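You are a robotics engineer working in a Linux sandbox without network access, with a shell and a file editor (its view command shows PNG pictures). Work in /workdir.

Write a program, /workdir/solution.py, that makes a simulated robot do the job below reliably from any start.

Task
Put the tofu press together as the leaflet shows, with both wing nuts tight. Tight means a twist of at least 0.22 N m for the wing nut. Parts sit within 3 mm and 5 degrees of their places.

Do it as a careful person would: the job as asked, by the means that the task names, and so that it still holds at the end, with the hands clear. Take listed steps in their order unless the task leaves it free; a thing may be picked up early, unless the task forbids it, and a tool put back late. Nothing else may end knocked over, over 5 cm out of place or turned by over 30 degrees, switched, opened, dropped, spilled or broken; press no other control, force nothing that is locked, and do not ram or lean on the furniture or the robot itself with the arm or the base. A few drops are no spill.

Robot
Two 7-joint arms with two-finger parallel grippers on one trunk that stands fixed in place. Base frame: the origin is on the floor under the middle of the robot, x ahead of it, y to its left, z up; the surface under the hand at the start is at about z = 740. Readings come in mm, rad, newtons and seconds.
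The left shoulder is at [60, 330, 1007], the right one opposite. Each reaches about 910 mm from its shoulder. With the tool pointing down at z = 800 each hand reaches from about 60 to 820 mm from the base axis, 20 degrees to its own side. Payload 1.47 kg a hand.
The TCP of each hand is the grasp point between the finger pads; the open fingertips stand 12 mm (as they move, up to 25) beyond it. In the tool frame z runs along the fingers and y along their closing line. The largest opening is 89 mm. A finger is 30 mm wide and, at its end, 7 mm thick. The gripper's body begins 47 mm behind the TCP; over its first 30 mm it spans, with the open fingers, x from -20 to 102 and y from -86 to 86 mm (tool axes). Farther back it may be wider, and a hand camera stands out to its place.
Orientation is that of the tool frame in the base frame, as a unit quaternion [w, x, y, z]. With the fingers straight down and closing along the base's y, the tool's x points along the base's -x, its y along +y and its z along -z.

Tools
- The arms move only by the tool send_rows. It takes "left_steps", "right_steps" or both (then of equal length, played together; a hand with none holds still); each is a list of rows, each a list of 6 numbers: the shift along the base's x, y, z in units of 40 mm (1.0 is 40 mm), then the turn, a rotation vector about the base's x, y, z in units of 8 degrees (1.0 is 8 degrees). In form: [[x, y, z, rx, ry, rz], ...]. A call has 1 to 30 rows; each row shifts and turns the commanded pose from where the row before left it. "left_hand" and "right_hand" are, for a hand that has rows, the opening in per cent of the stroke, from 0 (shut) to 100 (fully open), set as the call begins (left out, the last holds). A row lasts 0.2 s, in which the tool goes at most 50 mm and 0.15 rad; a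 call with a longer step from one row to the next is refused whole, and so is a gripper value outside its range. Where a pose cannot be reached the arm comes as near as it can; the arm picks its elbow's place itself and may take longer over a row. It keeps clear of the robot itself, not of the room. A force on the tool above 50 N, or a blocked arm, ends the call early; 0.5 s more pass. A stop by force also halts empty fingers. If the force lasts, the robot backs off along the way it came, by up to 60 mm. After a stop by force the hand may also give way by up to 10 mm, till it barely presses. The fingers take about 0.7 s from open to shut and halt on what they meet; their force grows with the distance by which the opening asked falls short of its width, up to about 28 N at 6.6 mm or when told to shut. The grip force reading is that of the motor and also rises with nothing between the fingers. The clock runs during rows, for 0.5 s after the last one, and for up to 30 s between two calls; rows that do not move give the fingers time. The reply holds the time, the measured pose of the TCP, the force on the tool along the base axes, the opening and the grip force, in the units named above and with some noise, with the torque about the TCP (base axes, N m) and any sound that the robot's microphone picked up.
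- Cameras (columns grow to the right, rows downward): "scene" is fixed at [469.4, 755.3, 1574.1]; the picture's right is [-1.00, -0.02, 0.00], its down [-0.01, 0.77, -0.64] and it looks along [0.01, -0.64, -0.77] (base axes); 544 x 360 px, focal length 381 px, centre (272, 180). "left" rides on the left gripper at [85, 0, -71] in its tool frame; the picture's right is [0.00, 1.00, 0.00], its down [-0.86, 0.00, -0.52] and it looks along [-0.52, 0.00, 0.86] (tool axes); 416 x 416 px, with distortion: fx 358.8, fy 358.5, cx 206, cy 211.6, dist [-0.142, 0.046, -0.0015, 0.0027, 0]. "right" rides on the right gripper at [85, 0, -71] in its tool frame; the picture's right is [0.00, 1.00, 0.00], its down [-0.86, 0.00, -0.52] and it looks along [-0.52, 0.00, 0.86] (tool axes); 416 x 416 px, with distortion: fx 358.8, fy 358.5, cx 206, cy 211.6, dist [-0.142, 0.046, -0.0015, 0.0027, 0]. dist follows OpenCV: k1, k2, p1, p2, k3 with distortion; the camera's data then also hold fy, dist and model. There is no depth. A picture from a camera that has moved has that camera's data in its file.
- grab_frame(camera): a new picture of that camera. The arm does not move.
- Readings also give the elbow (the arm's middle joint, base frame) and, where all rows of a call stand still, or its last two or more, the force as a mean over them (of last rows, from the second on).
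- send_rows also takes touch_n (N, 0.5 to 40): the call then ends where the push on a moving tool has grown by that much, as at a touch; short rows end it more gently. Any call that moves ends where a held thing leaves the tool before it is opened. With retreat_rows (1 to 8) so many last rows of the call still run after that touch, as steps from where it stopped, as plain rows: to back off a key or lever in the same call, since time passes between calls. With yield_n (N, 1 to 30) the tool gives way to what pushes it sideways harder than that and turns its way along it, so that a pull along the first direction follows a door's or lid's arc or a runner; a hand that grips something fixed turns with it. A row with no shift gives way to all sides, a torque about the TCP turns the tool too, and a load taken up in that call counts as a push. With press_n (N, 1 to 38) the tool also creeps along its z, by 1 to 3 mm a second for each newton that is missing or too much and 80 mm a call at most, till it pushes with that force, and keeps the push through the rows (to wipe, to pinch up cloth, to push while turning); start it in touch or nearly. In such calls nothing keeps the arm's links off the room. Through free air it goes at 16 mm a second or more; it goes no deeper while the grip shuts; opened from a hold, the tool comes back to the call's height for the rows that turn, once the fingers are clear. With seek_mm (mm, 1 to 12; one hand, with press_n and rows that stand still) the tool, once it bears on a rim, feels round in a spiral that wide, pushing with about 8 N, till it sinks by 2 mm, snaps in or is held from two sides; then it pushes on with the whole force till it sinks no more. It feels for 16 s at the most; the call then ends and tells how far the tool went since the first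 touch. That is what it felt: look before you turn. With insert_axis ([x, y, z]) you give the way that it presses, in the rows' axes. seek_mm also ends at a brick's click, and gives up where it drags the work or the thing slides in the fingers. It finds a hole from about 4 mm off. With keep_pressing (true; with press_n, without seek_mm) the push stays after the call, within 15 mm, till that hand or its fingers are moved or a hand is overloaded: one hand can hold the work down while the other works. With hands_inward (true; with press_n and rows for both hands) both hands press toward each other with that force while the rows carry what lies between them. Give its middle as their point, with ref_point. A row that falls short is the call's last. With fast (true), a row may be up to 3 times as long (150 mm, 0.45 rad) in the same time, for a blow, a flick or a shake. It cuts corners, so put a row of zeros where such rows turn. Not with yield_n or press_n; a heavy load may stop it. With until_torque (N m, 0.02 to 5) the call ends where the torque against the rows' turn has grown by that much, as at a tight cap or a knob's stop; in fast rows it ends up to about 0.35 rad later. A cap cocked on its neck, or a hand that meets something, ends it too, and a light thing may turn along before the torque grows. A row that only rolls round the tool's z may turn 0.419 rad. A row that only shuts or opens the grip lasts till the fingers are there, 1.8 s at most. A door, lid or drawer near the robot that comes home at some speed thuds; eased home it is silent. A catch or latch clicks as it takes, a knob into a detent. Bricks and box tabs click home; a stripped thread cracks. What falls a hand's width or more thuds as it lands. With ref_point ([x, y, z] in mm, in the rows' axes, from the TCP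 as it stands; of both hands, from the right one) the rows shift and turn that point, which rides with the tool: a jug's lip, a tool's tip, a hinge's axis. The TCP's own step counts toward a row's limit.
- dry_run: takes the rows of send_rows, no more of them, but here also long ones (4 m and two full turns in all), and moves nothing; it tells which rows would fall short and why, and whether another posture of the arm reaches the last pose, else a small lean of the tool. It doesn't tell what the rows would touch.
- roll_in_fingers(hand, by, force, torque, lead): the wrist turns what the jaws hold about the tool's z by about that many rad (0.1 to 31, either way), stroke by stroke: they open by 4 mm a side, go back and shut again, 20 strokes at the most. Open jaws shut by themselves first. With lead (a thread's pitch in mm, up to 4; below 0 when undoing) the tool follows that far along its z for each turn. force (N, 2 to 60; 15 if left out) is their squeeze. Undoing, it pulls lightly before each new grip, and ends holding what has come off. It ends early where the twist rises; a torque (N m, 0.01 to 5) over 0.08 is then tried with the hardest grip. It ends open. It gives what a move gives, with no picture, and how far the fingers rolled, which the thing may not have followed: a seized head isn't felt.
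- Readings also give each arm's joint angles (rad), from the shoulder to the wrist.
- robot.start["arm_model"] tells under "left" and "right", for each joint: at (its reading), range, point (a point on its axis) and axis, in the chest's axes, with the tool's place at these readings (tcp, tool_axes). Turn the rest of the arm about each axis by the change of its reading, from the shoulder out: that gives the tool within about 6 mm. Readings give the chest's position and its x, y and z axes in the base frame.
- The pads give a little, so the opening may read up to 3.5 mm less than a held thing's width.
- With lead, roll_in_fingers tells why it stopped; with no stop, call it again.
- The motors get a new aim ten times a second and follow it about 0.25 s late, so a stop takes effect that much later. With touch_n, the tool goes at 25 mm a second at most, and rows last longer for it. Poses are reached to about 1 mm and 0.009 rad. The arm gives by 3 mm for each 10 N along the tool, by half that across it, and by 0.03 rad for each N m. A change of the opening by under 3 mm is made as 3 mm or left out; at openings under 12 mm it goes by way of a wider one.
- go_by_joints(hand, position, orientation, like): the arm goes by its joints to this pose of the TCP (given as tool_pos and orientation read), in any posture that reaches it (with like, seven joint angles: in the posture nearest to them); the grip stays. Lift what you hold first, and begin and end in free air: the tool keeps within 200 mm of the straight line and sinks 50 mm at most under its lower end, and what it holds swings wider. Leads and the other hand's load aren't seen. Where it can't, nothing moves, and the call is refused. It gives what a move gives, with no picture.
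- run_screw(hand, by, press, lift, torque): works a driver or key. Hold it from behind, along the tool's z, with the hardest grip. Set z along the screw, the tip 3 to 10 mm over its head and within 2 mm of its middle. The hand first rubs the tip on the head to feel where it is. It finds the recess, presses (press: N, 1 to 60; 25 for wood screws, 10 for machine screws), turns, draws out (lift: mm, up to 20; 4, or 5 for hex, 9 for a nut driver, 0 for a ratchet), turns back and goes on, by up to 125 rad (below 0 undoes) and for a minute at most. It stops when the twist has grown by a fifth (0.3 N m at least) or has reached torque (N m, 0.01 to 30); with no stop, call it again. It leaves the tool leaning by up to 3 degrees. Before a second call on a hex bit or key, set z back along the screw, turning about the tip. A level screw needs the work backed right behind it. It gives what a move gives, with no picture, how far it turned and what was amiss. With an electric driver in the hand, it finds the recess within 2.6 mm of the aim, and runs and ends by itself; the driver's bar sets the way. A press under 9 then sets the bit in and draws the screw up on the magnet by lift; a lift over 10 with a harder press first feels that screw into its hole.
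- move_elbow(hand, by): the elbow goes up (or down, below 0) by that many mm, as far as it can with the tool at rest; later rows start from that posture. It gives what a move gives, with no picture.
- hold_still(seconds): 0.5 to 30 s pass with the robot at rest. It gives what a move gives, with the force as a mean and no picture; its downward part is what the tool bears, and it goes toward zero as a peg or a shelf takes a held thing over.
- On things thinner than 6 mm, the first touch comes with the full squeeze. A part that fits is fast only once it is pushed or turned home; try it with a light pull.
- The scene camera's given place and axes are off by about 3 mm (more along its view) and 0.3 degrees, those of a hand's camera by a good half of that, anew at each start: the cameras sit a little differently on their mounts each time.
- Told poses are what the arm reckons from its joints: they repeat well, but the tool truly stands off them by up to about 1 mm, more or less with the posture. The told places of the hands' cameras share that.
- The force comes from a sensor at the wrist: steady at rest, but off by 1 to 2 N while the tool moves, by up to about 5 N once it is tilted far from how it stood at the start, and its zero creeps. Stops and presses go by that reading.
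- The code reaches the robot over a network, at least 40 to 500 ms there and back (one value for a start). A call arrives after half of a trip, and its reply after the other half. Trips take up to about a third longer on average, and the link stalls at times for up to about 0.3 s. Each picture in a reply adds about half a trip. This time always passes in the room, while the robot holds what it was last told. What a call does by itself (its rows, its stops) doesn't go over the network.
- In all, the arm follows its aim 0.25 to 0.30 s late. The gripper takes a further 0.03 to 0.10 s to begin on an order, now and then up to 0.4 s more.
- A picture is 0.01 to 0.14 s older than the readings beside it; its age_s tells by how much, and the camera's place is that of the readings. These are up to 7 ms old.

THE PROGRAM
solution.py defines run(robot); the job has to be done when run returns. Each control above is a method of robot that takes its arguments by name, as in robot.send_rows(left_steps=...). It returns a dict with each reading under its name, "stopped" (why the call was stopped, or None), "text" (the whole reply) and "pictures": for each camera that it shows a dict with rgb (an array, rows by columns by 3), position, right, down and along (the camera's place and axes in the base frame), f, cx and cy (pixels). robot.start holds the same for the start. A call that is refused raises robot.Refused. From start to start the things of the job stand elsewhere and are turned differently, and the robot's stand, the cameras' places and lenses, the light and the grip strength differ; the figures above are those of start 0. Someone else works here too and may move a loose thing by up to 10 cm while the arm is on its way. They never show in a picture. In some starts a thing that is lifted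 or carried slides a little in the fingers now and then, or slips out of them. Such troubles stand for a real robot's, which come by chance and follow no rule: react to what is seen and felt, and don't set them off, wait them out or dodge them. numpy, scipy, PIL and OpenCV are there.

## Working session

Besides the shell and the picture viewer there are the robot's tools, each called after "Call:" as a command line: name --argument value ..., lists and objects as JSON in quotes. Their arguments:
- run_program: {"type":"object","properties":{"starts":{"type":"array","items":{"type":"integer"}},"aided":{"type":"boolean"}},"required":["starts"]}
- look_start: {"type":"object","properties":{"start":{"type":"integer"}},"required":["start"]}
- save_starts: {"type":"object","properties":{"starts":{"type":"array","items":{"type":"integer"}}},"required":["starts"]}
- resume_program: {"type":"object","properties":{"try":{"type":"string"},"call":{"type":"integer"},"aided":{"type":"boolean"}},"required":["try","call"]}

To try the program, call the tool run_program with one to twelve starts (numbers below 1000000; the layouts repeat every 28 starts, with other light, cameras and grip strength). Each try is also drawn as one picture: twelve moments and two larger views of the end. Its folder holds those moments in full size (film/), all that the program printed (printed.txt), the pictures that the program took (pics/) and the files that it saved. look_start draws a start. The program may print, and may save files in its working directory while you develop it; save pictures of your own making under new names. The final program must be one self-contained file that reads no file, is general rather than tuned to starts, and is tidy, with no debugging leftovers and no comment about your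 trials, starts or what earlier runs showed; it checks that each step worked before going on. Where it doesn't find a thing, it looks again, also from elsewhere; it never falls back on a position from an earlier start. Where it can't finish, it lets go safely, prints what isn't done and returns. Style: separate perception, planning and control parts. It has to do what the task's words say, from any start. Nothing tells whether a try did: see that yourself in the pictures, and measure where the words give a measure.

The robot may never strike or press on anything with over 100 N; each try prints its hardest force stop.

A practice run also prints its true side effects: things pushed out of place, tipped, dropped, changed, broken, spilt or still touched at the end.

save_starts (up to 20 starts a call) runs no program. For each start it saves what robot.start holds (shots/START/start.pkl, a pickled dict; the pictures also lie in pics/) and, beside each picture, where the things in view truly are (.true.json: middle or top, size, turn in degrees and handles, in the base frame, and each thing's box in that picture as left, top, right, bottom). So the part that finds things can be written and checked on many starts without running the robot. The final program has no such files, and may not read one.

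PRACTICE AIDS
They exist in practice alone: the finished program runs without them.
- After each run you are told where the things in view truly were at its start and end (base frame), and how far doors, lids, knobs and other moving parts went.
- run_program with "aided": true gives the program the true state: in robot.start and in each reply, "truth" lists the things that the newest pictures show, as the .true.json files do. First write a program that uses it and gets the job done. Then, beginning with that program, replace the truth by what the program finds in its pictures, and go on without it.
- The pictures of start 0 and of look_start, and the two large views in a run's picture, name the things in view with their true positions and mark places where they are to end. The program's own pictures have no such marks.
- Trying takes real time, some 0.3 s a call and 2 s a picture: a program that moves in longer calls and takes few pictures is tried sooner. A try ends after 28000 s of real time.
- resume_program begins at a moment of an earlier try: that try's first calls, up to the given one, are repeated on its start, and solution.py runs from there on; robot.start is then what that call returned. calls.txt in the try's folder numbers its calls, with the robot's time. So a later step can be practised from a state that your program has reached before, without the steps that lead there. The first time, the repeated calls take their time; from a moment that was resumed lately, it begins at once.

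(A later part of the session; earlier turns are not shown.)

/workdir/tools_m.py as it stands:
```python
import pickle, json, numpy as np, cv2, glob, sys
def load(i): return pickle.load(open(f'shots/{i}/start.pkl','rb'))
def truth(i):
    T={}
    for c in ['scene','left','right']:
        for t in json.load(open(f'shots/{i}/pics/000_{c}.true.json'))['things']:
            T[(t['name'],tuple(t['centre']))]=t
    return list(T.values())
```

```bash
cd /workdir; python3 -c "
from tools_m import *
ims=[load(i)['pictures']['scene']['rgb'] for i in range(12,28)]
m=np.vstack([np.hstack(ims[i:i+4]) for i in range(0,16,4)])
cv2.imwrite('tmp/m.png',m[:,:,::-1])
for i in range(28):
    T=truth(i)
    b=[t for t in T if t['name']=='press base'][0]
    c=np.array(b['centre'])
    print('---',i, 'base',b['centre'][:2],b['yaw'], len(T))
    nom={'drain plate':[(-45,295)],'long wall':[(45,295),(125,295)],'short wall':[(-25,-245),(50,-245),(125,-245)],'press bar':[(125,0)],'wing nut':[(-95,-300)],'press base':[(0,0)],'tofu press board':[(0,0)]}
    s=''
    for t in T:
        r=(t['centre'][0]-c[0],t['centre'][1]-c[1])
        if r in nom.get(t['name'],[]) and t['yaw']==-90 and t['tilt']==0: continue
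        s+=' %s(%d,%d,%d y%d t%d)'%(t['name'].split()[-1],r[0],r[1],t['centre'][2],t['yaw'],t['tilt'])
    print(s)
"
```

```text
--- 0 base [550.0, 100.0] -90.0 15
 lid(-182,-302,785 y95 t21) lid(-38,-443,786 y153 t15) washer(85,275,758 y38 t0) washer(-141,-99,758 y132 t0) nut(-133,-17,762 y-99 t90)
--- 1 base [450.0, 150.0] -90.0 15
 lid(-117,-399,791 y-150 t0) lid(128,-392,791 y50 t0) washer(-137,269,758 y-109 t0) washer(-106,181,758 y9 t0) nut(-11,-334,762 y166 t90)
--- 2 base [650.0, 0.0] -90.0 15
 lid(-156,-231,791 y-115 t0) lid(108,-394,791 y-105 t0) washer(-120,246,758 y78 t0) washer(-195,145,744 y20 t0) nut(-176,7,750 y-154 t85)
--- 3 base [550.0, -50.0] -90.0 15
 lid(-77,-394,791 y-11 t0) lid(137,-390,791 y103 t0) washer(-153,-10,758 y174 t0) washer(-139,174,758 y34 t0) nut(46,-367,762 y45 t90)
--- 4 base [600.0, 0.0] -90.0 15
 lid(-63,-399,791 y123 t0) lid(147,-381,791 y-109 t0) washer(-103,-105,758 y-23 t0) washer(-169,271,752 y-88 t90) nut(-114,-235,762 y-56 t90)
--- 5 base [600.0, 150.0] -90.0 15
 lid(-18,-410,791 y152 t0) lid(-124,-395,791 y11 t0) washer(-186,44,744 y137 t0) washer(-137,-164,758 y-86 t0) nut(-158,-60,762 y-6 t90)
--- 6 base [500.0, 50.0] -90.0 16
 lid(-137,-122,791 y-123 t0) lid(127,-374,791 y-101 t0) bar(174,123,758 y85 t20) washer(-173,41,744 y-138 t0) washer(-138,-347,758 y-73 t0) nut(-57,-402,762 y64 t90) leaflet(323,-276,873 y-87 t0)
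--- 7 base [500.0, -50.0] -90.0 15
 lid(-79,-223,791 y-96 t0) lid(-110,-404,791 y151 t0) washer(-172,-198,752 y99 t90) washer(167,-212,752 y-34 t52) nut(-178,6,747 y-118 t119)
--- 8 base [450.0, 50.0] -90.0 16
 lid(-1,-409,791 y73 t0) lid(151,-362,791 y-175 t0) washer(-151,127,758 y-159 t0) washer(-178,187,744 y-135 t0) nut(-130,-64,762 y-112 t90) leaflet(317,-284,873 y-88 t0)
--- 9 base [450.0, 150.0] -90.0 16
 lid(74,-385,791 y127 t0) lid(-100,-377,791 y-150 t0) washer(-180,-179,744 y112 t180) washer(-168,37,751 y32 t49) nut(-107,-88,762 y165 t90) leaflet(341,-272,873 y-72 t0)
--- 10 base [600.0, 100.0] -90.0 15
 lid(-52,-385,791 y107 t0) lid(94,-445,785 y6 t24) washer(-115,332,758 y106 t0) washer(-69,-202,758 y133 t0) nut(-172,-212,750 y-63 t142)
--- 11 base [550.0, -50.0] -90.0 15
 lid(-108,-395,791 y-108 t0) lid(42,-442,786 y-172 t19) washer(-172,265,752 y-105 t90) washer(-152,-256,758 y104 t0) nut(-158,-124,762 y9 t90)
--- 12 base [550.0, 100.0] -90.0 15
 lid(-154,-130,791 y-144 t0) lid(-145,-234,791 y0 t0) washer(-128,182,758 y-8 t0) washer(-159,-11,758 y-36 t0) nut(-111,-41,762 y110 t90)
--- 13 base [550.0, 50.0] -90.0 15
 lid(-19,-352,791 y-95 t0) lid(114,-404,791 y119 t0) bar(118,-18,763 y-84 t0) washer(-149,-121,758 y-126 t0) washer(-123,127,758 y-98 t0) nut(-168,-195,751 y45 t70)
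--- 14 base [550.0, 50.0] -90.0 15
 lid(0,-435,788 y113 t19) lid(127,-389,791 y89 t0) washer(-173,-141,744 y1 t0) washer(-157,105,758 y-32 t0) nut(-140,-288,762 y62 t90)
--- 15 base [450.0, 100.0] -90.0 16
 lid(61,-388,791 y-35 t0) lid(-117,-383,791 y-88 t0) washer(-122,-58,758 y-118 t0) washer(-181,-243,744 y22 t180) nut(-141,-321,762 y-149 t90) leaflet(307,-333,873 y-90 t0)
--- 16 base [550.0, 100.0] -90.0 15
 wall(126,-237,780 y-90 t0) lid(-184,-143,785 y-88 t23) lid(-88,-373,791 y-98 t0) bar(224,-200,749 y-110 t0) washer(173,3,744 y-27 t0) washer(-137,236,758 y-29 t0) nut(-168,-291,750 y108 t73)
--- 17 base [500.0, 50.0] -90.0 16
 lid(-62,-379,791 y24 t0) lid(128,-392,791 y48 t0) washer(-119,138,758 y179 t0) washer(-146,245,758 y10 t0) nut(54,-432,751 y81 t93) leaflet(313,-278,873 y-94 t0)
--- 18 base [550.0, -50.0] -90.0 15
 lid(-44,-363,791 y93 t0) lid(142,-409,791 y-107 t0) washer(-122,-159,758 y-52 t0) washer(-115,-15,758 y19 t0) nut(-150,-249,762 y64 t90)
--- 19 base [450.0, 150.0] -90.0 15
 lid(0,-370,791 y-90 t0) lid(127,-414,791 y109 t0) washer(-192,-3,744 y-90 t0) washer(-154,-252,758 y141 t0) nut(-128,-360,762 y159 t90)
--- 20 base [650.0, 0.0] -90.0 15
 lid(-128,-389,791 y-85 t0) lid(123,-405,791 y-45 t0) washer(-174,95,744 y-171 t0) washer(12,-215,758 y-114 t0) nut(-29,-347,762 y117 t90)
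--- 21 base [450.0, 0.0] -90.0 15
 lid(53,-443,786 y-124 t15) lid(-83,-386,791 y-178 t0) washer(-153,24,758 y-108 t0) washer(-168,-65,752 y29 t56) nut(173,-333,748 y64 t90)
--- 22 base [550.0, 0.0] -90.0 15
 lid(-48,-386,791 y-174 t0) lid(116,-404,791 y-32 t0) washer(-122,-245,758 y-90 t0) washer(-137,-147,758 y118 t0) nut(-151,-89,762 y-40 t90)
--- 23 base [500.0, 150.0] -90.0 15
 lid(20,-387,791 y42 t0) lid(129,-411,791 y-47 t0) washer(-149,48,758 y59 t0) washer(-133,-123,758 y126 t0) nut(-172,-298,750 y145 t76)
--- 24 base [400.0, 100.0] -90.0 16
 lid(-10,-445,786 y-155 t15) lid(105,-406,791 y31 t0) washer(193,31,744 y-100 t0) washer(-168,-202,751 y-31 t46) nut(-84,-414,762 y103 t90) leaflet(359,-271,873 y-103 t0)
--- 25 base [500.0, -50.0] -90.0 15
 lid(19,-353,791 y-161 t0) lid(-104,-391,791 y-5 t0) bar(142,-27,763 y85 t0) washer(-118,156,758 y-70 t0) washer(-137,-145,758 y84 t0) nut(-129,-228,762 y-52 t90)
--- 26 base [550.0, 50.0] -90.0 15
 lid(-33,-418,791 y-156 t0) lid(93,-416,791 y135 t0) washer(-112,-119,758 y-49 t0) washer(-167,11,752 y104 t52) nut(-157,-204,762 y70 t90)
--- 27 base [500.0, 50.0] -90.0 15
 lid(0,-370,791 y-90 t0) lid(100,-447,785 y-99 t15) bar(192,27,755 y89 t90) washer(107,-93,758 y83 t0) washer(-106,159,758 y-123 t0) nut(-75,-373,762 y-28 t90)
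```

View /workdir/tmp/m.png

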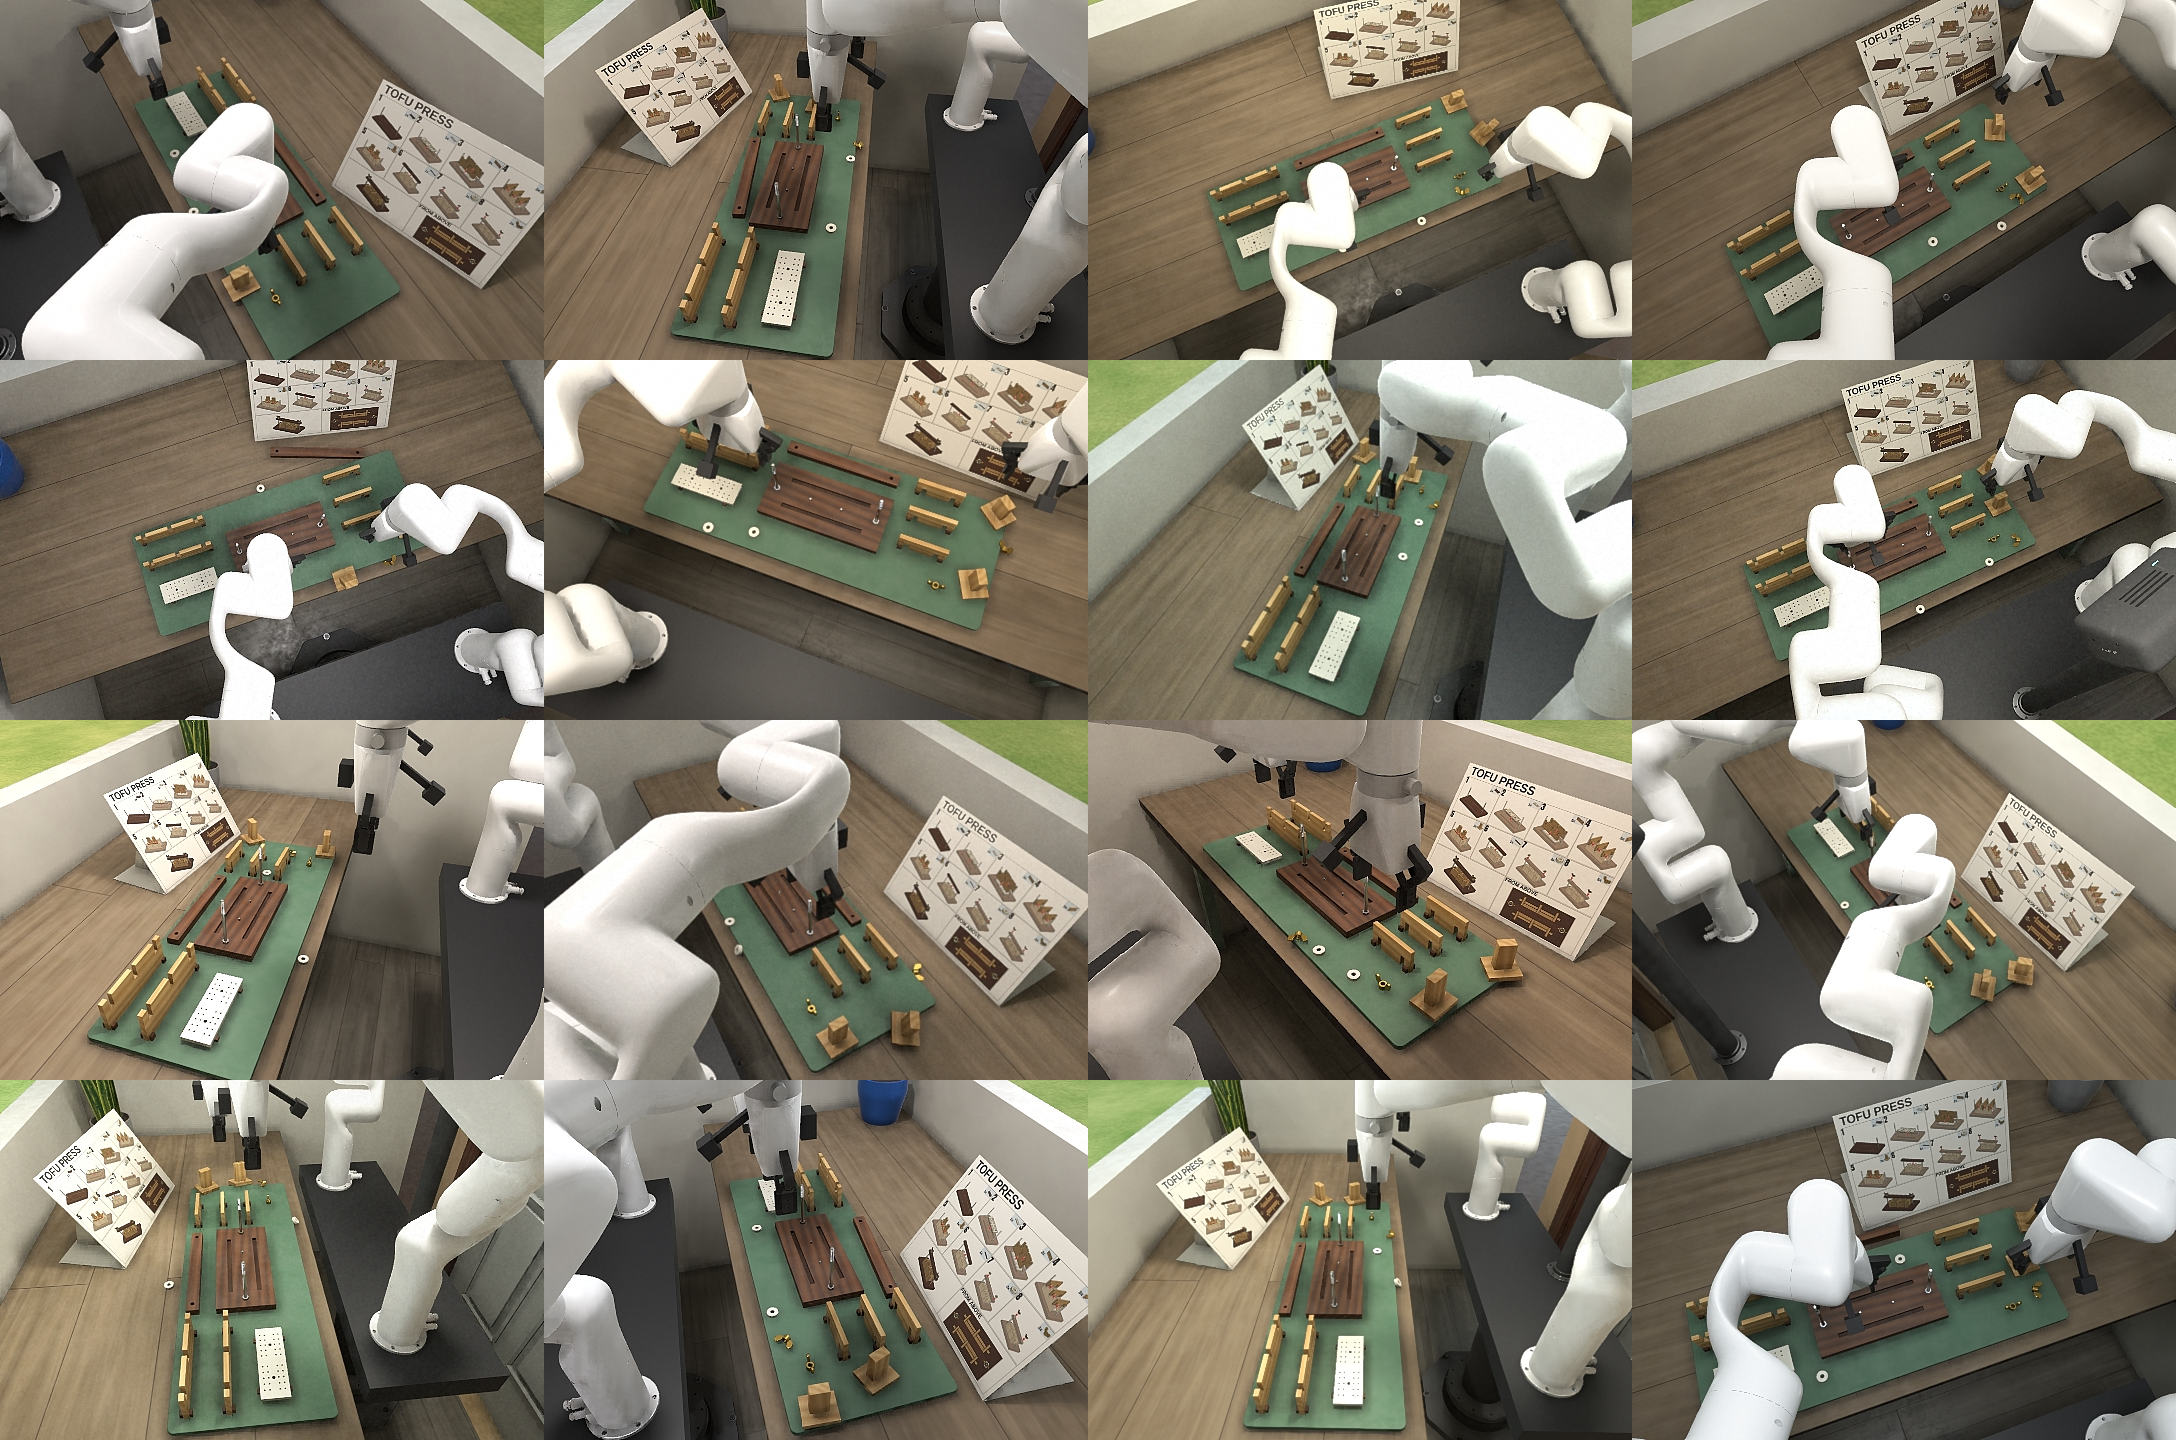

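```bash
cd /workdir; cat > ex_lib.py <<'E'
import numpy as np, cv2, pickle
from scipy.spatial.transform import Rotation as Rot
DOWN=np.array([[-1.,0,0],[0,1,0],[0,0,-1]])
CAM_P=np.array([85.,0,-71]); CAM_ALONG=np.array([-0.5186,0,0.855])
def Rz(d): return Rot.from_euler('z',d,degrees=True).as_matrix()
def Ry(d): return Rot.from_euler('y',d,degrees=True).as_matrix()
def Rx(d): return Rot.from_euler('x',d,degrees=True).as_matrix()
def qR(q): return Rot.from_quat([q[1],q[2],q[3],q[0]]).as_matrix()
class X:
    def __init__(s,robot):
        s.r=robot; s.last=robot.start; s.n=0
    def pose(s,h): return np.array(s.last[h+'_tool_pos'],float), qR(s.last[h+'_orientation'])
    def move(s,h,p,R=None,step=40,rot=0.14,**kw):
        p0,R0=s.pose(h)
        if R is None: R=R0
        d=np.array(p,float)-p0; w=Rot.from_matrix(R@R0.T).as_rotvec()
        n=int(max(1,np.ceil(np.linalg.norm(d)/step),np.ceil(np.linalg.norm(w)/rot)))
        row=list(d/n/40)+list(np.degrees(w)/n/8)
        while n>0:
            k=min(n,30); n-=k
            s.last=s.r.send_rows(**{h+'_steps':[row]*k},**kw)
        p1,R1=s.pose(h)
        print(h,'move',np.round(p,1),'err',np.round(p1-p,1),np.round(np.degrees(Rot.from_matrix(R1@R.T).as_rotvec()),2),s.last['stopped'],list(s.last['pictures']),'t',s.last['time'])
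        return s.last
    def look(s,h,target,dist,R):
        c=np.array(target,float)-dist*(R@CAM_ALONG)
        return s.move(h,c-R@CAM_P,R)
    def snap(s,h,name):
        r=s.r.grab_frame(camera=h)
        p=r['pictures'][h]
        pickle.dump(dict(p,tool_pos=s.last[h+'_tool_pos'] if h!='scene' else 0,tool_q=s.last[h+'_orientation'] if h!='scene' else 0),open(name+'.pkl','wb'))
        cv2.imwrite(name+'.png',p['rgb'][:,:,::-1])
        return r
E
cat ex_lib.py > solution.py; cat >> solution.py <<'E'
def run(robot):
    x=X(robot)
    L=np.array([813.,-228,873])
    R=Ry(-28)@DOWN
    x.move('right',[450,-228,1080],DOWN)
    print(x.last['text'])
    x.look('right',L,380,R); r=x.snap('right','leaf0'); print(r['text'], r.keys())
    for i,(dz,dy) in enumerate([(65,95),(65,0),(65,-95),(0,-95),(0,0),(0,95),(-60,75),(-60,-75)]):
        x.look('right',L+[dz*0.5,dy,dz],200,R); x.snap('right','leaf%d'%(i+1))
    x.move('right',[450,-228,1080],DOWN)
E
```

```text
(no output)
```

Call:
run_program --starts '[17]'

```text
start 17: the program ran to its end; ended at 27 s after 20 calls; force stops 0; side effects: none; picture: runs/004_start17/film.png
truly, at the start (base frame, mm): drain plate middle [455.0, 345.0, 765.0], turned -90.0 degrees; long wall middle [545.0, 345.0, 788.0], turned -90.0 degrees; long wall middle [625.0, 345.0, 788.0], turned -90.0 degrees; short wall middle [475.0, -195.0, 780.0], turned -90.0 degrees; short wall middle [550.0, -195.0, 780.0], turned -90.0 degrees; short wall middle [625.0, -195.0, 780.0], turned -90.0 degrees; pressing lid middle [438.0, -329.0, 791.0], turned 24.0 degrees; pressing lid middle [628.0, -342.0, 791.0], turned 48.0 degrees; press bar middle [625.0, 50.0, 763.0], turned -90.0 degrees; nylon washer middle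 [381.0, 188.0, 758.0], turned 179.0 degrees; nylon washer middle [354.0, 295.0, 758.0], turned 10.0 degrees; wing nut middle [554.0, -382.0, 751.0], turned 81.0 degrees; wing nut middle [405.0, -250.0, 765.0], turned -90.0 degrees; tofu press leaflet middle [813.0, -228.0, 873.0], turned -94.0 degrees; press base middle [500.0, 50.0, 823.0], turned -90.0 degrees; tofu press board middle [500.0, 50.0, 753.0], turned -90.0 degrees
truly, at the end (base frame, mm): drain plate middle [455.0, 345.0, 765.0], turned -90.0 degrees; long wall middle [545.0, 345.0, 788.0], turned -90.0 degrees; long wall middle [625.0, 345.0, 788.0], turned -90.0 degrees; short wall middle [475.0, -195.0, 780.0], turned -90.0 degrees; short wall middle [550.0, -195.0, 780.0], turned -90.0 degrees; short wall middle [625.0, -195.0, 780.0], turned -90.0 degrees; pressing lid middle [438.0, -329.0, 791.0], turned 24.0 degrees; pressing lid middle [628.0, -342.0, 791.0], turned 48.0 degrees; press bar middle [625.0, 50.0, 763.0], turned -90.0 degrees; nylon washer middle [381.0, 188.0, 758.0], turned 179.0 degrees; nylon washer middle [354.0, 295.0, 758.0], turned 10.0 degrees; wing nut middle [554.0, -382.0, 751.0], turned 81.0 degrees; wing nut middle [405.0, -250.0, 765.0], turned -90.0 degrees; press base middle [500.0, 50.0, 823.0], turned -90.0 degrees; tofu press board middle [500.0, 50.0, 753.0], turned -90.0 degrees; tofu press leaflet middle [813.0, -228.0, 873.0], turned -94.0 degrees
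right move [ 450 -228 1080] err [ 0.  -0.8  0.1] [ 0.   -0.11 -0.23] None [] t 1.7
time: 1.7
left_tool_pos: [423.0, 188.8, 1073.5]
left_orientation: [0.0, 0.0, 1.0, -0.001]
left_ft_force: [0.0, -0.3, 0.0]
left_ft_torque: [0.04, -0.01, -0.01]
left_gripper_width: 88.8
left_finger_force: 0.1
left_joint angles: [0.672, -0.316, -0.253, 2.046, -0.079, 1.403, -2.697]
left_elbow: [35.1, 367.2, 1301.0]
right_tool_pos: [450.0, -228.8, 1080.1]
right_orientation: [0.001, 0.002, 1.0, 0.0]
right_ft_force: [0.3, -0.6, -0.1]
right_ft_torque: [0.06, 0.05, 0.0]
right_gripper_width: 88.8
right_finger_force: 0.1
right_joint angles: [1.662, -0.672, -1.005, 1.95, -0.557, 1.59, -2.381]
right_elbow: [119.0, -486.0, 1253.9]
right joints allow a turn about the tool's z of: [5.934, -1.222]
chest position: [0.2, 0.0, 1007.0]
chest axes: [[1.0, 0.0, -0.0001], [0.0, 1.0, 0.0001], [0.0001, -0.0001, 1.0]]
right move [ 594.9 -228.  1044.6] err [ 0.   0.9 -0.2] [-0.47  0.34  0.  ] None [] t 3.4
taken dict_keys(['stopped', 'text', 'taken', 'pictures'])
right move [ 782.  -133.  1017.5] err [-0.3 -1.1  0.1] [ 0.33 -0.13  0.08] None [] t 6.8
right move [ 782.  -228.  1017.5] err [ 0.5  2.7 -0.4] [ 0.33 -0.13  0.08] None [] t 9.6
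right move [ 782.  -323.  1017.5] err [-0.3 -1.3  0.3] [ 0.   -0.24  0.  ] None [] t 11.8
right move [ 749.5 -323.   952.5] err [0.2 0.1 0.4] [-0.14  0.34  0.08] None [] t 14.4
right move [ 749.5 -228.   952.5] err [ 0.1 -1.3 -0. ] [ 0.14 -0.13 -0.08] None [] t 17.1
right move [ 749.5 -133.   952.5] err [-0.5  1.4  0.1] [-0.39 -0.24  0.14] None [] t 19.2
right move [ 719.5 -153.   892.5] err [0.5 0.1 0.6] [ 0.11 -0.02  0.03] None [] t 21.9
right move [ 719.5 -303.   892.5] err [ 0.3 -1.3 -0.1] [ 0.11 -0.02  0.03] None [] t 24.1
right move [ 450 -228 1080] err [0.2 0.6 0. ] [ 0.   -0.34  0.  ] None [] t 27.3
```

```bash
cd /workdir; ls runs/004_start17 runs/004_start17/*/ | head -80; cat runs/004_start17/calls.txt | head; python3 -c "
import cv2,numpy as np,glob
d=glob.glob('runs/004_start17/**/leaf0.png',recursive=True)[0][:-9]
ims=[cv2.resize(cv2.imread(d+'leaf%d.png'%i)[::-1,::-1],None,fx=1.3,fy=1.3,interpolation=cv2.INTER_CUBIC) for i in [1,2,3,6,5,4,7,8,0]]
cv2.imwrite('tmp/m.png',np.vstack([np.hstack(ims[i:i+3]) for i in (0,3,6)]))
"
```

```text
runs/004_start17:
calls.txt
film
film.png
leaf0.pkl
leaf0.png
leaf1.pkl
leaf1.png
leaf2.pkl
leaf2.png
leaf3.pkl
leaf3.png
leaf4.pkl
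leaf4.png
leaf5.pkl
leaf5.png
leaf6.pkl
leaf6.png
leaf7.pkl
leaf7.png
leaf8.pkl
leaf8.png
pics
printed.txt
solution.py

runs/004_start17/film/:
00_0s.png
01_7s.png
02_7s.png
03_12s.png
04_12s.png
05_17s.png
06_17s.png
07_22s.png
08_22s.png
09_27s.png
10_27s.png
11_27s.png

runs/004_start17/pics/:
000_left.json
000_left.png
000_right.json
000_right.png
000_scene.json
000_scene.png
003_right.json
003_right.png
006_right.json
006_right.png
008_right.json
008_right.png
011_right.json
011_right.png
013_right.json
013_right.png
016_right.json
016_right.png
018_right.json
018_right.png
020_right.json
020_right.png
023_right.json
023_right.png
1 1.7 s send_rows
2 3.4 s send_rows
3 3.8 s grab_frame
4 6.8 s send_rows
5 7.2 s grab_frame
6 9.6 s send_rows
7 10.0 s grab_frame
8 11.8 s send_rows
9 12.1 s grab_frame
10 14.4 s send_rows
```

View /workdir/tmp/m.png

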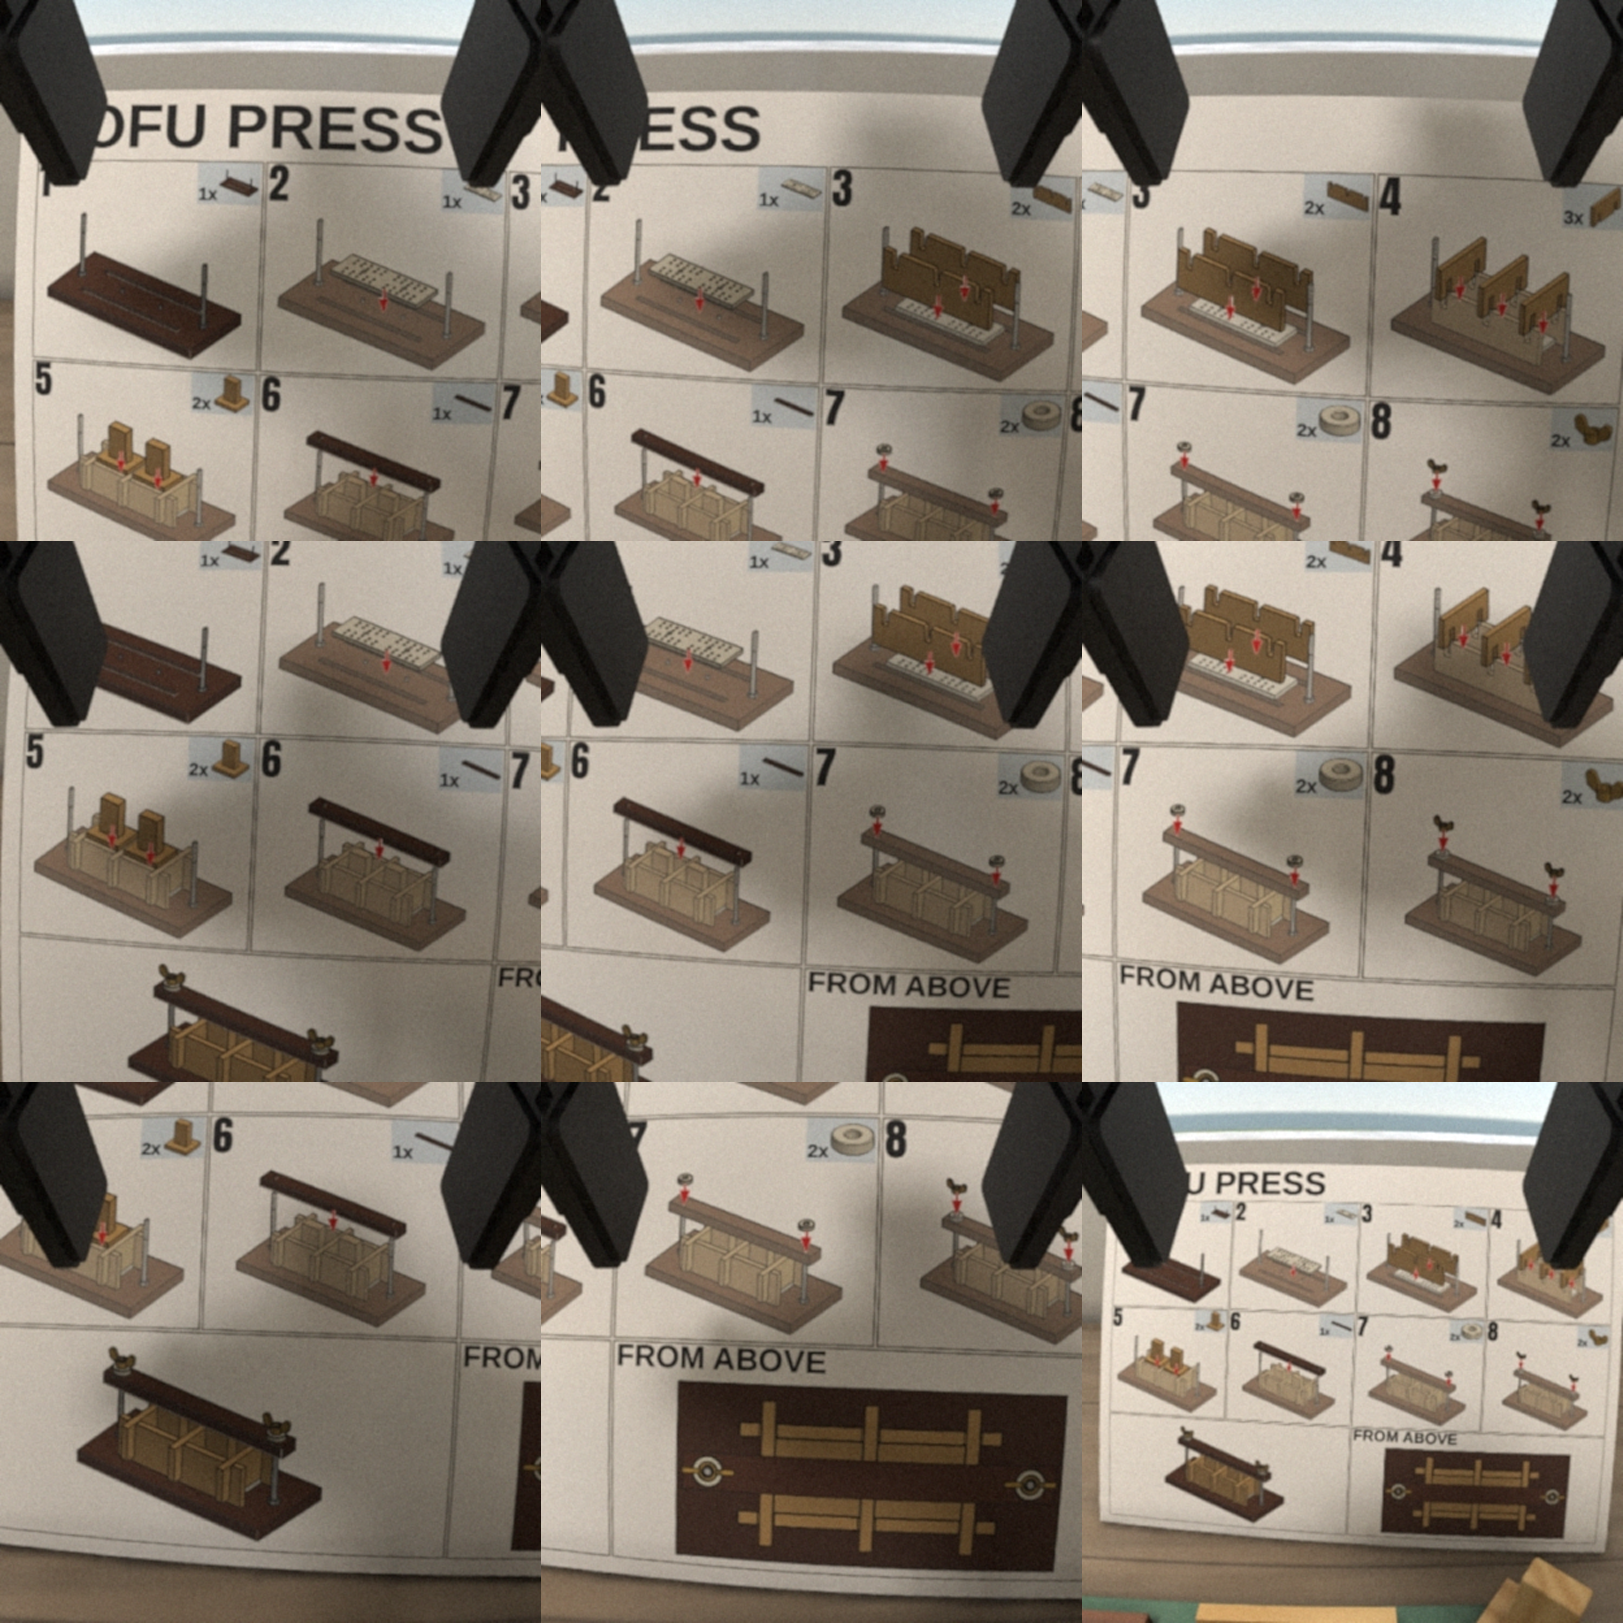

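```bash
cd /workdir; cat ex_lib.py > solution.py; cat >> solution.py <<'E'
def run(robot):
    x=X(robot)
    B=np.array([550.,100,0])
    TOP=Ry(31.24)@DOWN
    def shot(h,name,t,d,R):
        x.look(h,B+t,d,R); x.last=robot.send_rows(**{h+'_steps':[[0]*6]}); x.snap(h,name)
    h='left'
    x.move('right',[380,-300,1100],DOWN)
    shot(h,'base_top',[0,0,772],330,TOP)
    shot(h,'base_topL',[0,70,772],230,TOP)
    shot(h,'base_topR',[0,-70,772],230,TOP)
    shot(h,'bar_top',[125,0,772],330,TOP)
    shot(h,'bar_topL',[125,110,772],230,TOP)
    shot(h,'plate_top',[-45,295,769],220,TOP)
    shot(h,'long_top',[85,295,800],260,TOP)
    shot(h,'plate_obl',[-45,295,769],220,DOWN)
    x.move(h,[450,395,950])
    shot(h,'long_side',[45,295,790],270,Ry(-30)@DOWN)
    shot(h,'long_side2',[45,350,790],220,Ry(-30)@DOWN)
    x.move(h,[400,300,1000])
    shot(h,'rodL',[0,125,850],230,Ry(-30)@DOWN)
    shot(h,'base_side',[0,0,800],330,Ry(-30)@DOWN)
    shot(h,'pin',[0,40,775],200,Ry(-25)@DOWN)
    x.move(h,[400,300,1000],DOWN)
    x.move(h,[400,450,1100],DOWN)
    h='right'
    shot(h,'short_top',[50,-245,790],260,TOP)
    shot(h,'nut_top',[-95,-300,770],190,TOP)
    shot(h,'nut2_top',[-133,-17,762],170,TOP)
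    shot(h,'washer_top',[-141,-99,762],170,TOP)
    shot(h,'nut2_obl',[-133,-17,762],170,DOWN)
    x.move(h,[400,-145,1000],DOWN)
    shot(h,'short_side',[-25,-245,780],230,Ry(-25)@DOWN)
    shot(h,'nut_side',[-95,-300,770],200,Ry(-15)@DOWN)
    x.move(h,[400,-145,1000],DOWN)
    shot(h,'lid_obl',[-38,-443,786],220,DOWN)
    shot(h,'lid_top',[-38,-443,786],220,TOP)
    shot(h,'lid2_obl',[-182,-302,786],220,DOWN)
    x.move(h,[400,-245,1100],DOWN)
E
```

```text
(no output)
```

Call:
run_program --starts '[0]'

```text
start 0: the program ran to its end; ended at 80 s after 77 calls; force stops 0; side effects: none; picture: runs/005_start0/film.png
truly, at the start (base frame, mm): drain plate middle [505.0, 395.0, 765.0], turned -90.0 degrees; long wall middle [595.0, 395.0, 788.0], turned -90.0 degrees; long wall middle [675.0, 395.0, 788.0], turned -90.0 degrees; short wall middle [525.0, -145.0, 780.0], turned -90.0 degrees; short wall middle [600.0, -145.0, 780.0], turned -90.0 degrees; short wall middle [675.0, -145.0, 780.0], turned -90.0 degrees; pressing lid middle [368.0, -202.0, 785.0], turned 95.0 degrees; pressing lid middle [512.0, -343.0, 786.0], turned 153.0 degrees; press bar middle [675.0, 100.0, 763.0], turned -90.0 degrees; nylon washer middle [635.0, 375.0, 758.0], turned 38.0 degrees; nylon washer middle [409.0, 1.0, 758.0], turned 132.0 degrees; wing nut middle [417.0, 83.0, 762.0], turned -99.0 degrees; wing nut middle [455.0, -200.0, 765.0], turned -90.0 degrees; press base middle [550.0, 100.0, 823.0], turned -90.0 degrees; tofu press board middle [550.0, 100.0, 753.0], turned -90.0 degrees
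truly, at the end (base frame, mm): drain plate middle [510.0, 414.0, 765.0], turned -94.0 degrees; long wall middle [594.0, 420.0, 788.0], turned -90.0 degrees; long wall middle [675.0, 396.0, 788.0], turned -90.0 degrees; short wall middle [525.0, -144.0, 780.0], turned -90.0 degrees; short wall middle [600.0, -144.0, 780.0], turned -90.0 degrees; short wall middle [675.0, -144.0, 780.0], turned -90.0 degrees; pressing lid middle [368.0, -201.0, 785.0], turned 94.0 degrees; pressing lid middle [512.0, -343.0, 786.0], turned 152.0 degrees; press bar middle [675.0, 101.0, 763.0], turned -90.0 degrees; nylon washer middle [635.0, 376.0, 758.0], turned 38.0 degrees; nylon washer middle [409.0, 2.0, 758.0], turned 132.0 degrees; wing nut middle [455.0, -199.0, 765.0], turned -90.0 degrees; press base middle [449.0, 168.0, 831.0], turned -119.0 degrees
left move [585.9 170.  897.2] err [ 0.5 -0.4  0.8] [-0.23 -0.03 -0.41] None [] t 7.3
left move [585.9  30.  897.2] err [-1.3 44.5 -0.5] [-0.03 -0.03 -0.11] None [] t 10.7
left move [710.9 100.  997.2] err [-126.2  -24.7  -99.4] [-0.11 -0.14  0.03] None [] t 12.6
left move [710.9 210.  897.2] err [-124.1 -130.8   -0.2] [-0.11 -0.14  0.03] None [] t 14.8
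left move [540.9 395.  884.2] err [ 0.9 -5.   2.8] [-0.56 -0.39 -0.32] None [] t 18.4
left move [670.9 395.  955.2] err [-52.2   2.2 -30.2] [0.31 0.19 0.27] None [] t 21.0
left move [475.9 395.  886.1] err [0.1 0.2 0. ] [ 0.11 -0.46  0.  ] None [] t 24.1
left move [450 395 950] err [0.  0.4 0. ] [-0.   -0.23  0.11] None [] t 26.2
left move [467.4 395.  900.9] err [ 0.2 -0.7 -0. ] [-0.03  0.45  0.11] None [] t 27.7
left move [511.3 450.  876.9] err [-0.7 -0.5 -0.3] [ 0.03 -0.13 -0.11] None [] t 30.7
left move [ 400  300 1000] err [-0.8 -0.1 -0.2] [-0.14 -0.14  0.08] None [] t 34.5
left move [457.5 225.  941.7] err [ 0.6 -0.6  0.8] [ 0.03  0.2  -0.11] None [] t 35.8
left move [369.8 100.  939.8] err [-0.3 -0.2 -0.4] [-0.08 -0.02 -0.14] None [] t 38.4
left move [490.8 140.  857.7] err [ 0.7  0.2 -0.3] [0.06 0.04 0.25] None [] t 41.5
left move [ 400  300 1000] err [-0.1  0.8  0.8] [ 0.   -0.23  0.  ] None [] t 44.6
left move [ 400  450 1100] err [-0.3 -0.5 -0.8] [-0.34  0.34  0.  ] None [] t 46.4
right move [ 635.9 -145.   945.2] err [-33.2 -21.   19.7] [-0.5  -4.06 -0.1 ] None [] t 49.0
right move [ 490.9 -200.   855.2] err [-0.9  0.2 -0. ] [ 0.31 -0.03  0.27] None [] t 51.9
right move [452.9  83.  827.2] err [  4.4 -31.1   3.1] [ 0.   -0.14  0.  ] None [] t 55.4
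right move [444.9   1.  827.2] err [0.  1.2 0.4] [ 0.02  0.23 -0.36] None [] t 57.6
right move [413.8  83.  836.4] err [ 0.7 -0.6  0. ] [ 0.11 -0.23 -0.23] None [] t 60.1
right move [ 400 -145 1000] err [0.3 0.6 0.4] [ 0.23 -0.11  0.  ] None [] t 63.5
right move [ 440.8 -145.   879.4] err [ 0.1  0.4 -0.4] [-0.31  0.04 -0.19] None [] t 65.0
right move [ 411.  -200.   861.7] err [-0.7 -0.4  0.3] [ 0.33 -0.06  0.16] None [] t 67.1
right move [ 400 -145 1000] err [ 0.1  0.4 -0.4] [-0.23 -0.23  0.  ] None [] t 69.7
right move [ 482.9 -343.   903.1] err [ 0.3 -0.8 -1.1] [0.23 0.34 0.34] None [] t 71.5
right move [ 547.9 -343.   901.2] err [-0.5  0.9  0.4] [ 0.06 -0.14  0.22] None [] t 74.3
right move [ 338.9 -202.   903.1] err [-0.4  0.1  0.1] [ 0.    0.11 -0.46] None [] t 77.5
right move [ 400 -245 1100] err [0.5 0.1 1.3] [-0.11  0.11  0.23] None [] t 80.4
```

```bash
cd /workdir; cat > mont.py <<'E'
import cv2,numpy as np,sys,glob
# usage: mont.py scale cols files...
sc=float(sys.argv[1]); cols=int(sys.argv[2]); fs=sys.argv[3:]
ims=[]
for f in fs:
    im=cv2.imread(f)
    im=cv2.resize(im,None,fx=sc,fy=sc,interpolation=cv2.INTER_CUBIC if sc>=1 else cv2.INTER_AREA)
    cv2.putText(im,f.split('/')[-1][:-4],(3,14),0,0.5,(0,255,255),1)
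    ims.append(im)
H=max(i.shape[0] for i in ims); W=max(i.shape[1] for i in ims)
ims=[cv2.copyMakeBorder(i,0,H-i.shape[0],0,W-i.shape[1],0) for i in ims]
while len(ims)%cols: ims.append(np.zeros_like(ims[0]))
cv2.imwrite('tmp/m.png',np.vstack([np.hstack(ims[i:i+cols]) for i in range(0,len(ims),cols)]))
E
cd runs/005_start0; head -5 printed.txt; cd ../..; R=runs/005_start0; python3 mont.py 1 4 $R/{base_top,base_topL,plate_top,long_top,plate_obl,long_side,long_side2,rodL,short_top,nut_top,washer_top,short_side,nut_side,lid_obl,lid_top,lid2_obl}.png
```

```text
right move [ 380 -300 1100] err [-0.5  0.3  0.4] [ 0.23 -0.23  0.11] None [] t 1.6
left move [585.9 100.  997.2] err [-15.   10.7   7. ] [ 0.17 -2.28  0.19] None [] t 4.0
left move [585.9 170.  897.2] err [ 0.5 -0.4  0.8] [-0.23 -0.03 -0.41] None [] t 7.3
left move [585.9  30.  897.2] err [-1.3 44.5 -0.5] [-0.03 -0.03 -0.11] None [] t 10.7
left move [710.9 100.  997.2] err [-126.2  -24.7  -99.4] [-0.11 -0.14  0.03] None [] t 12.6
```

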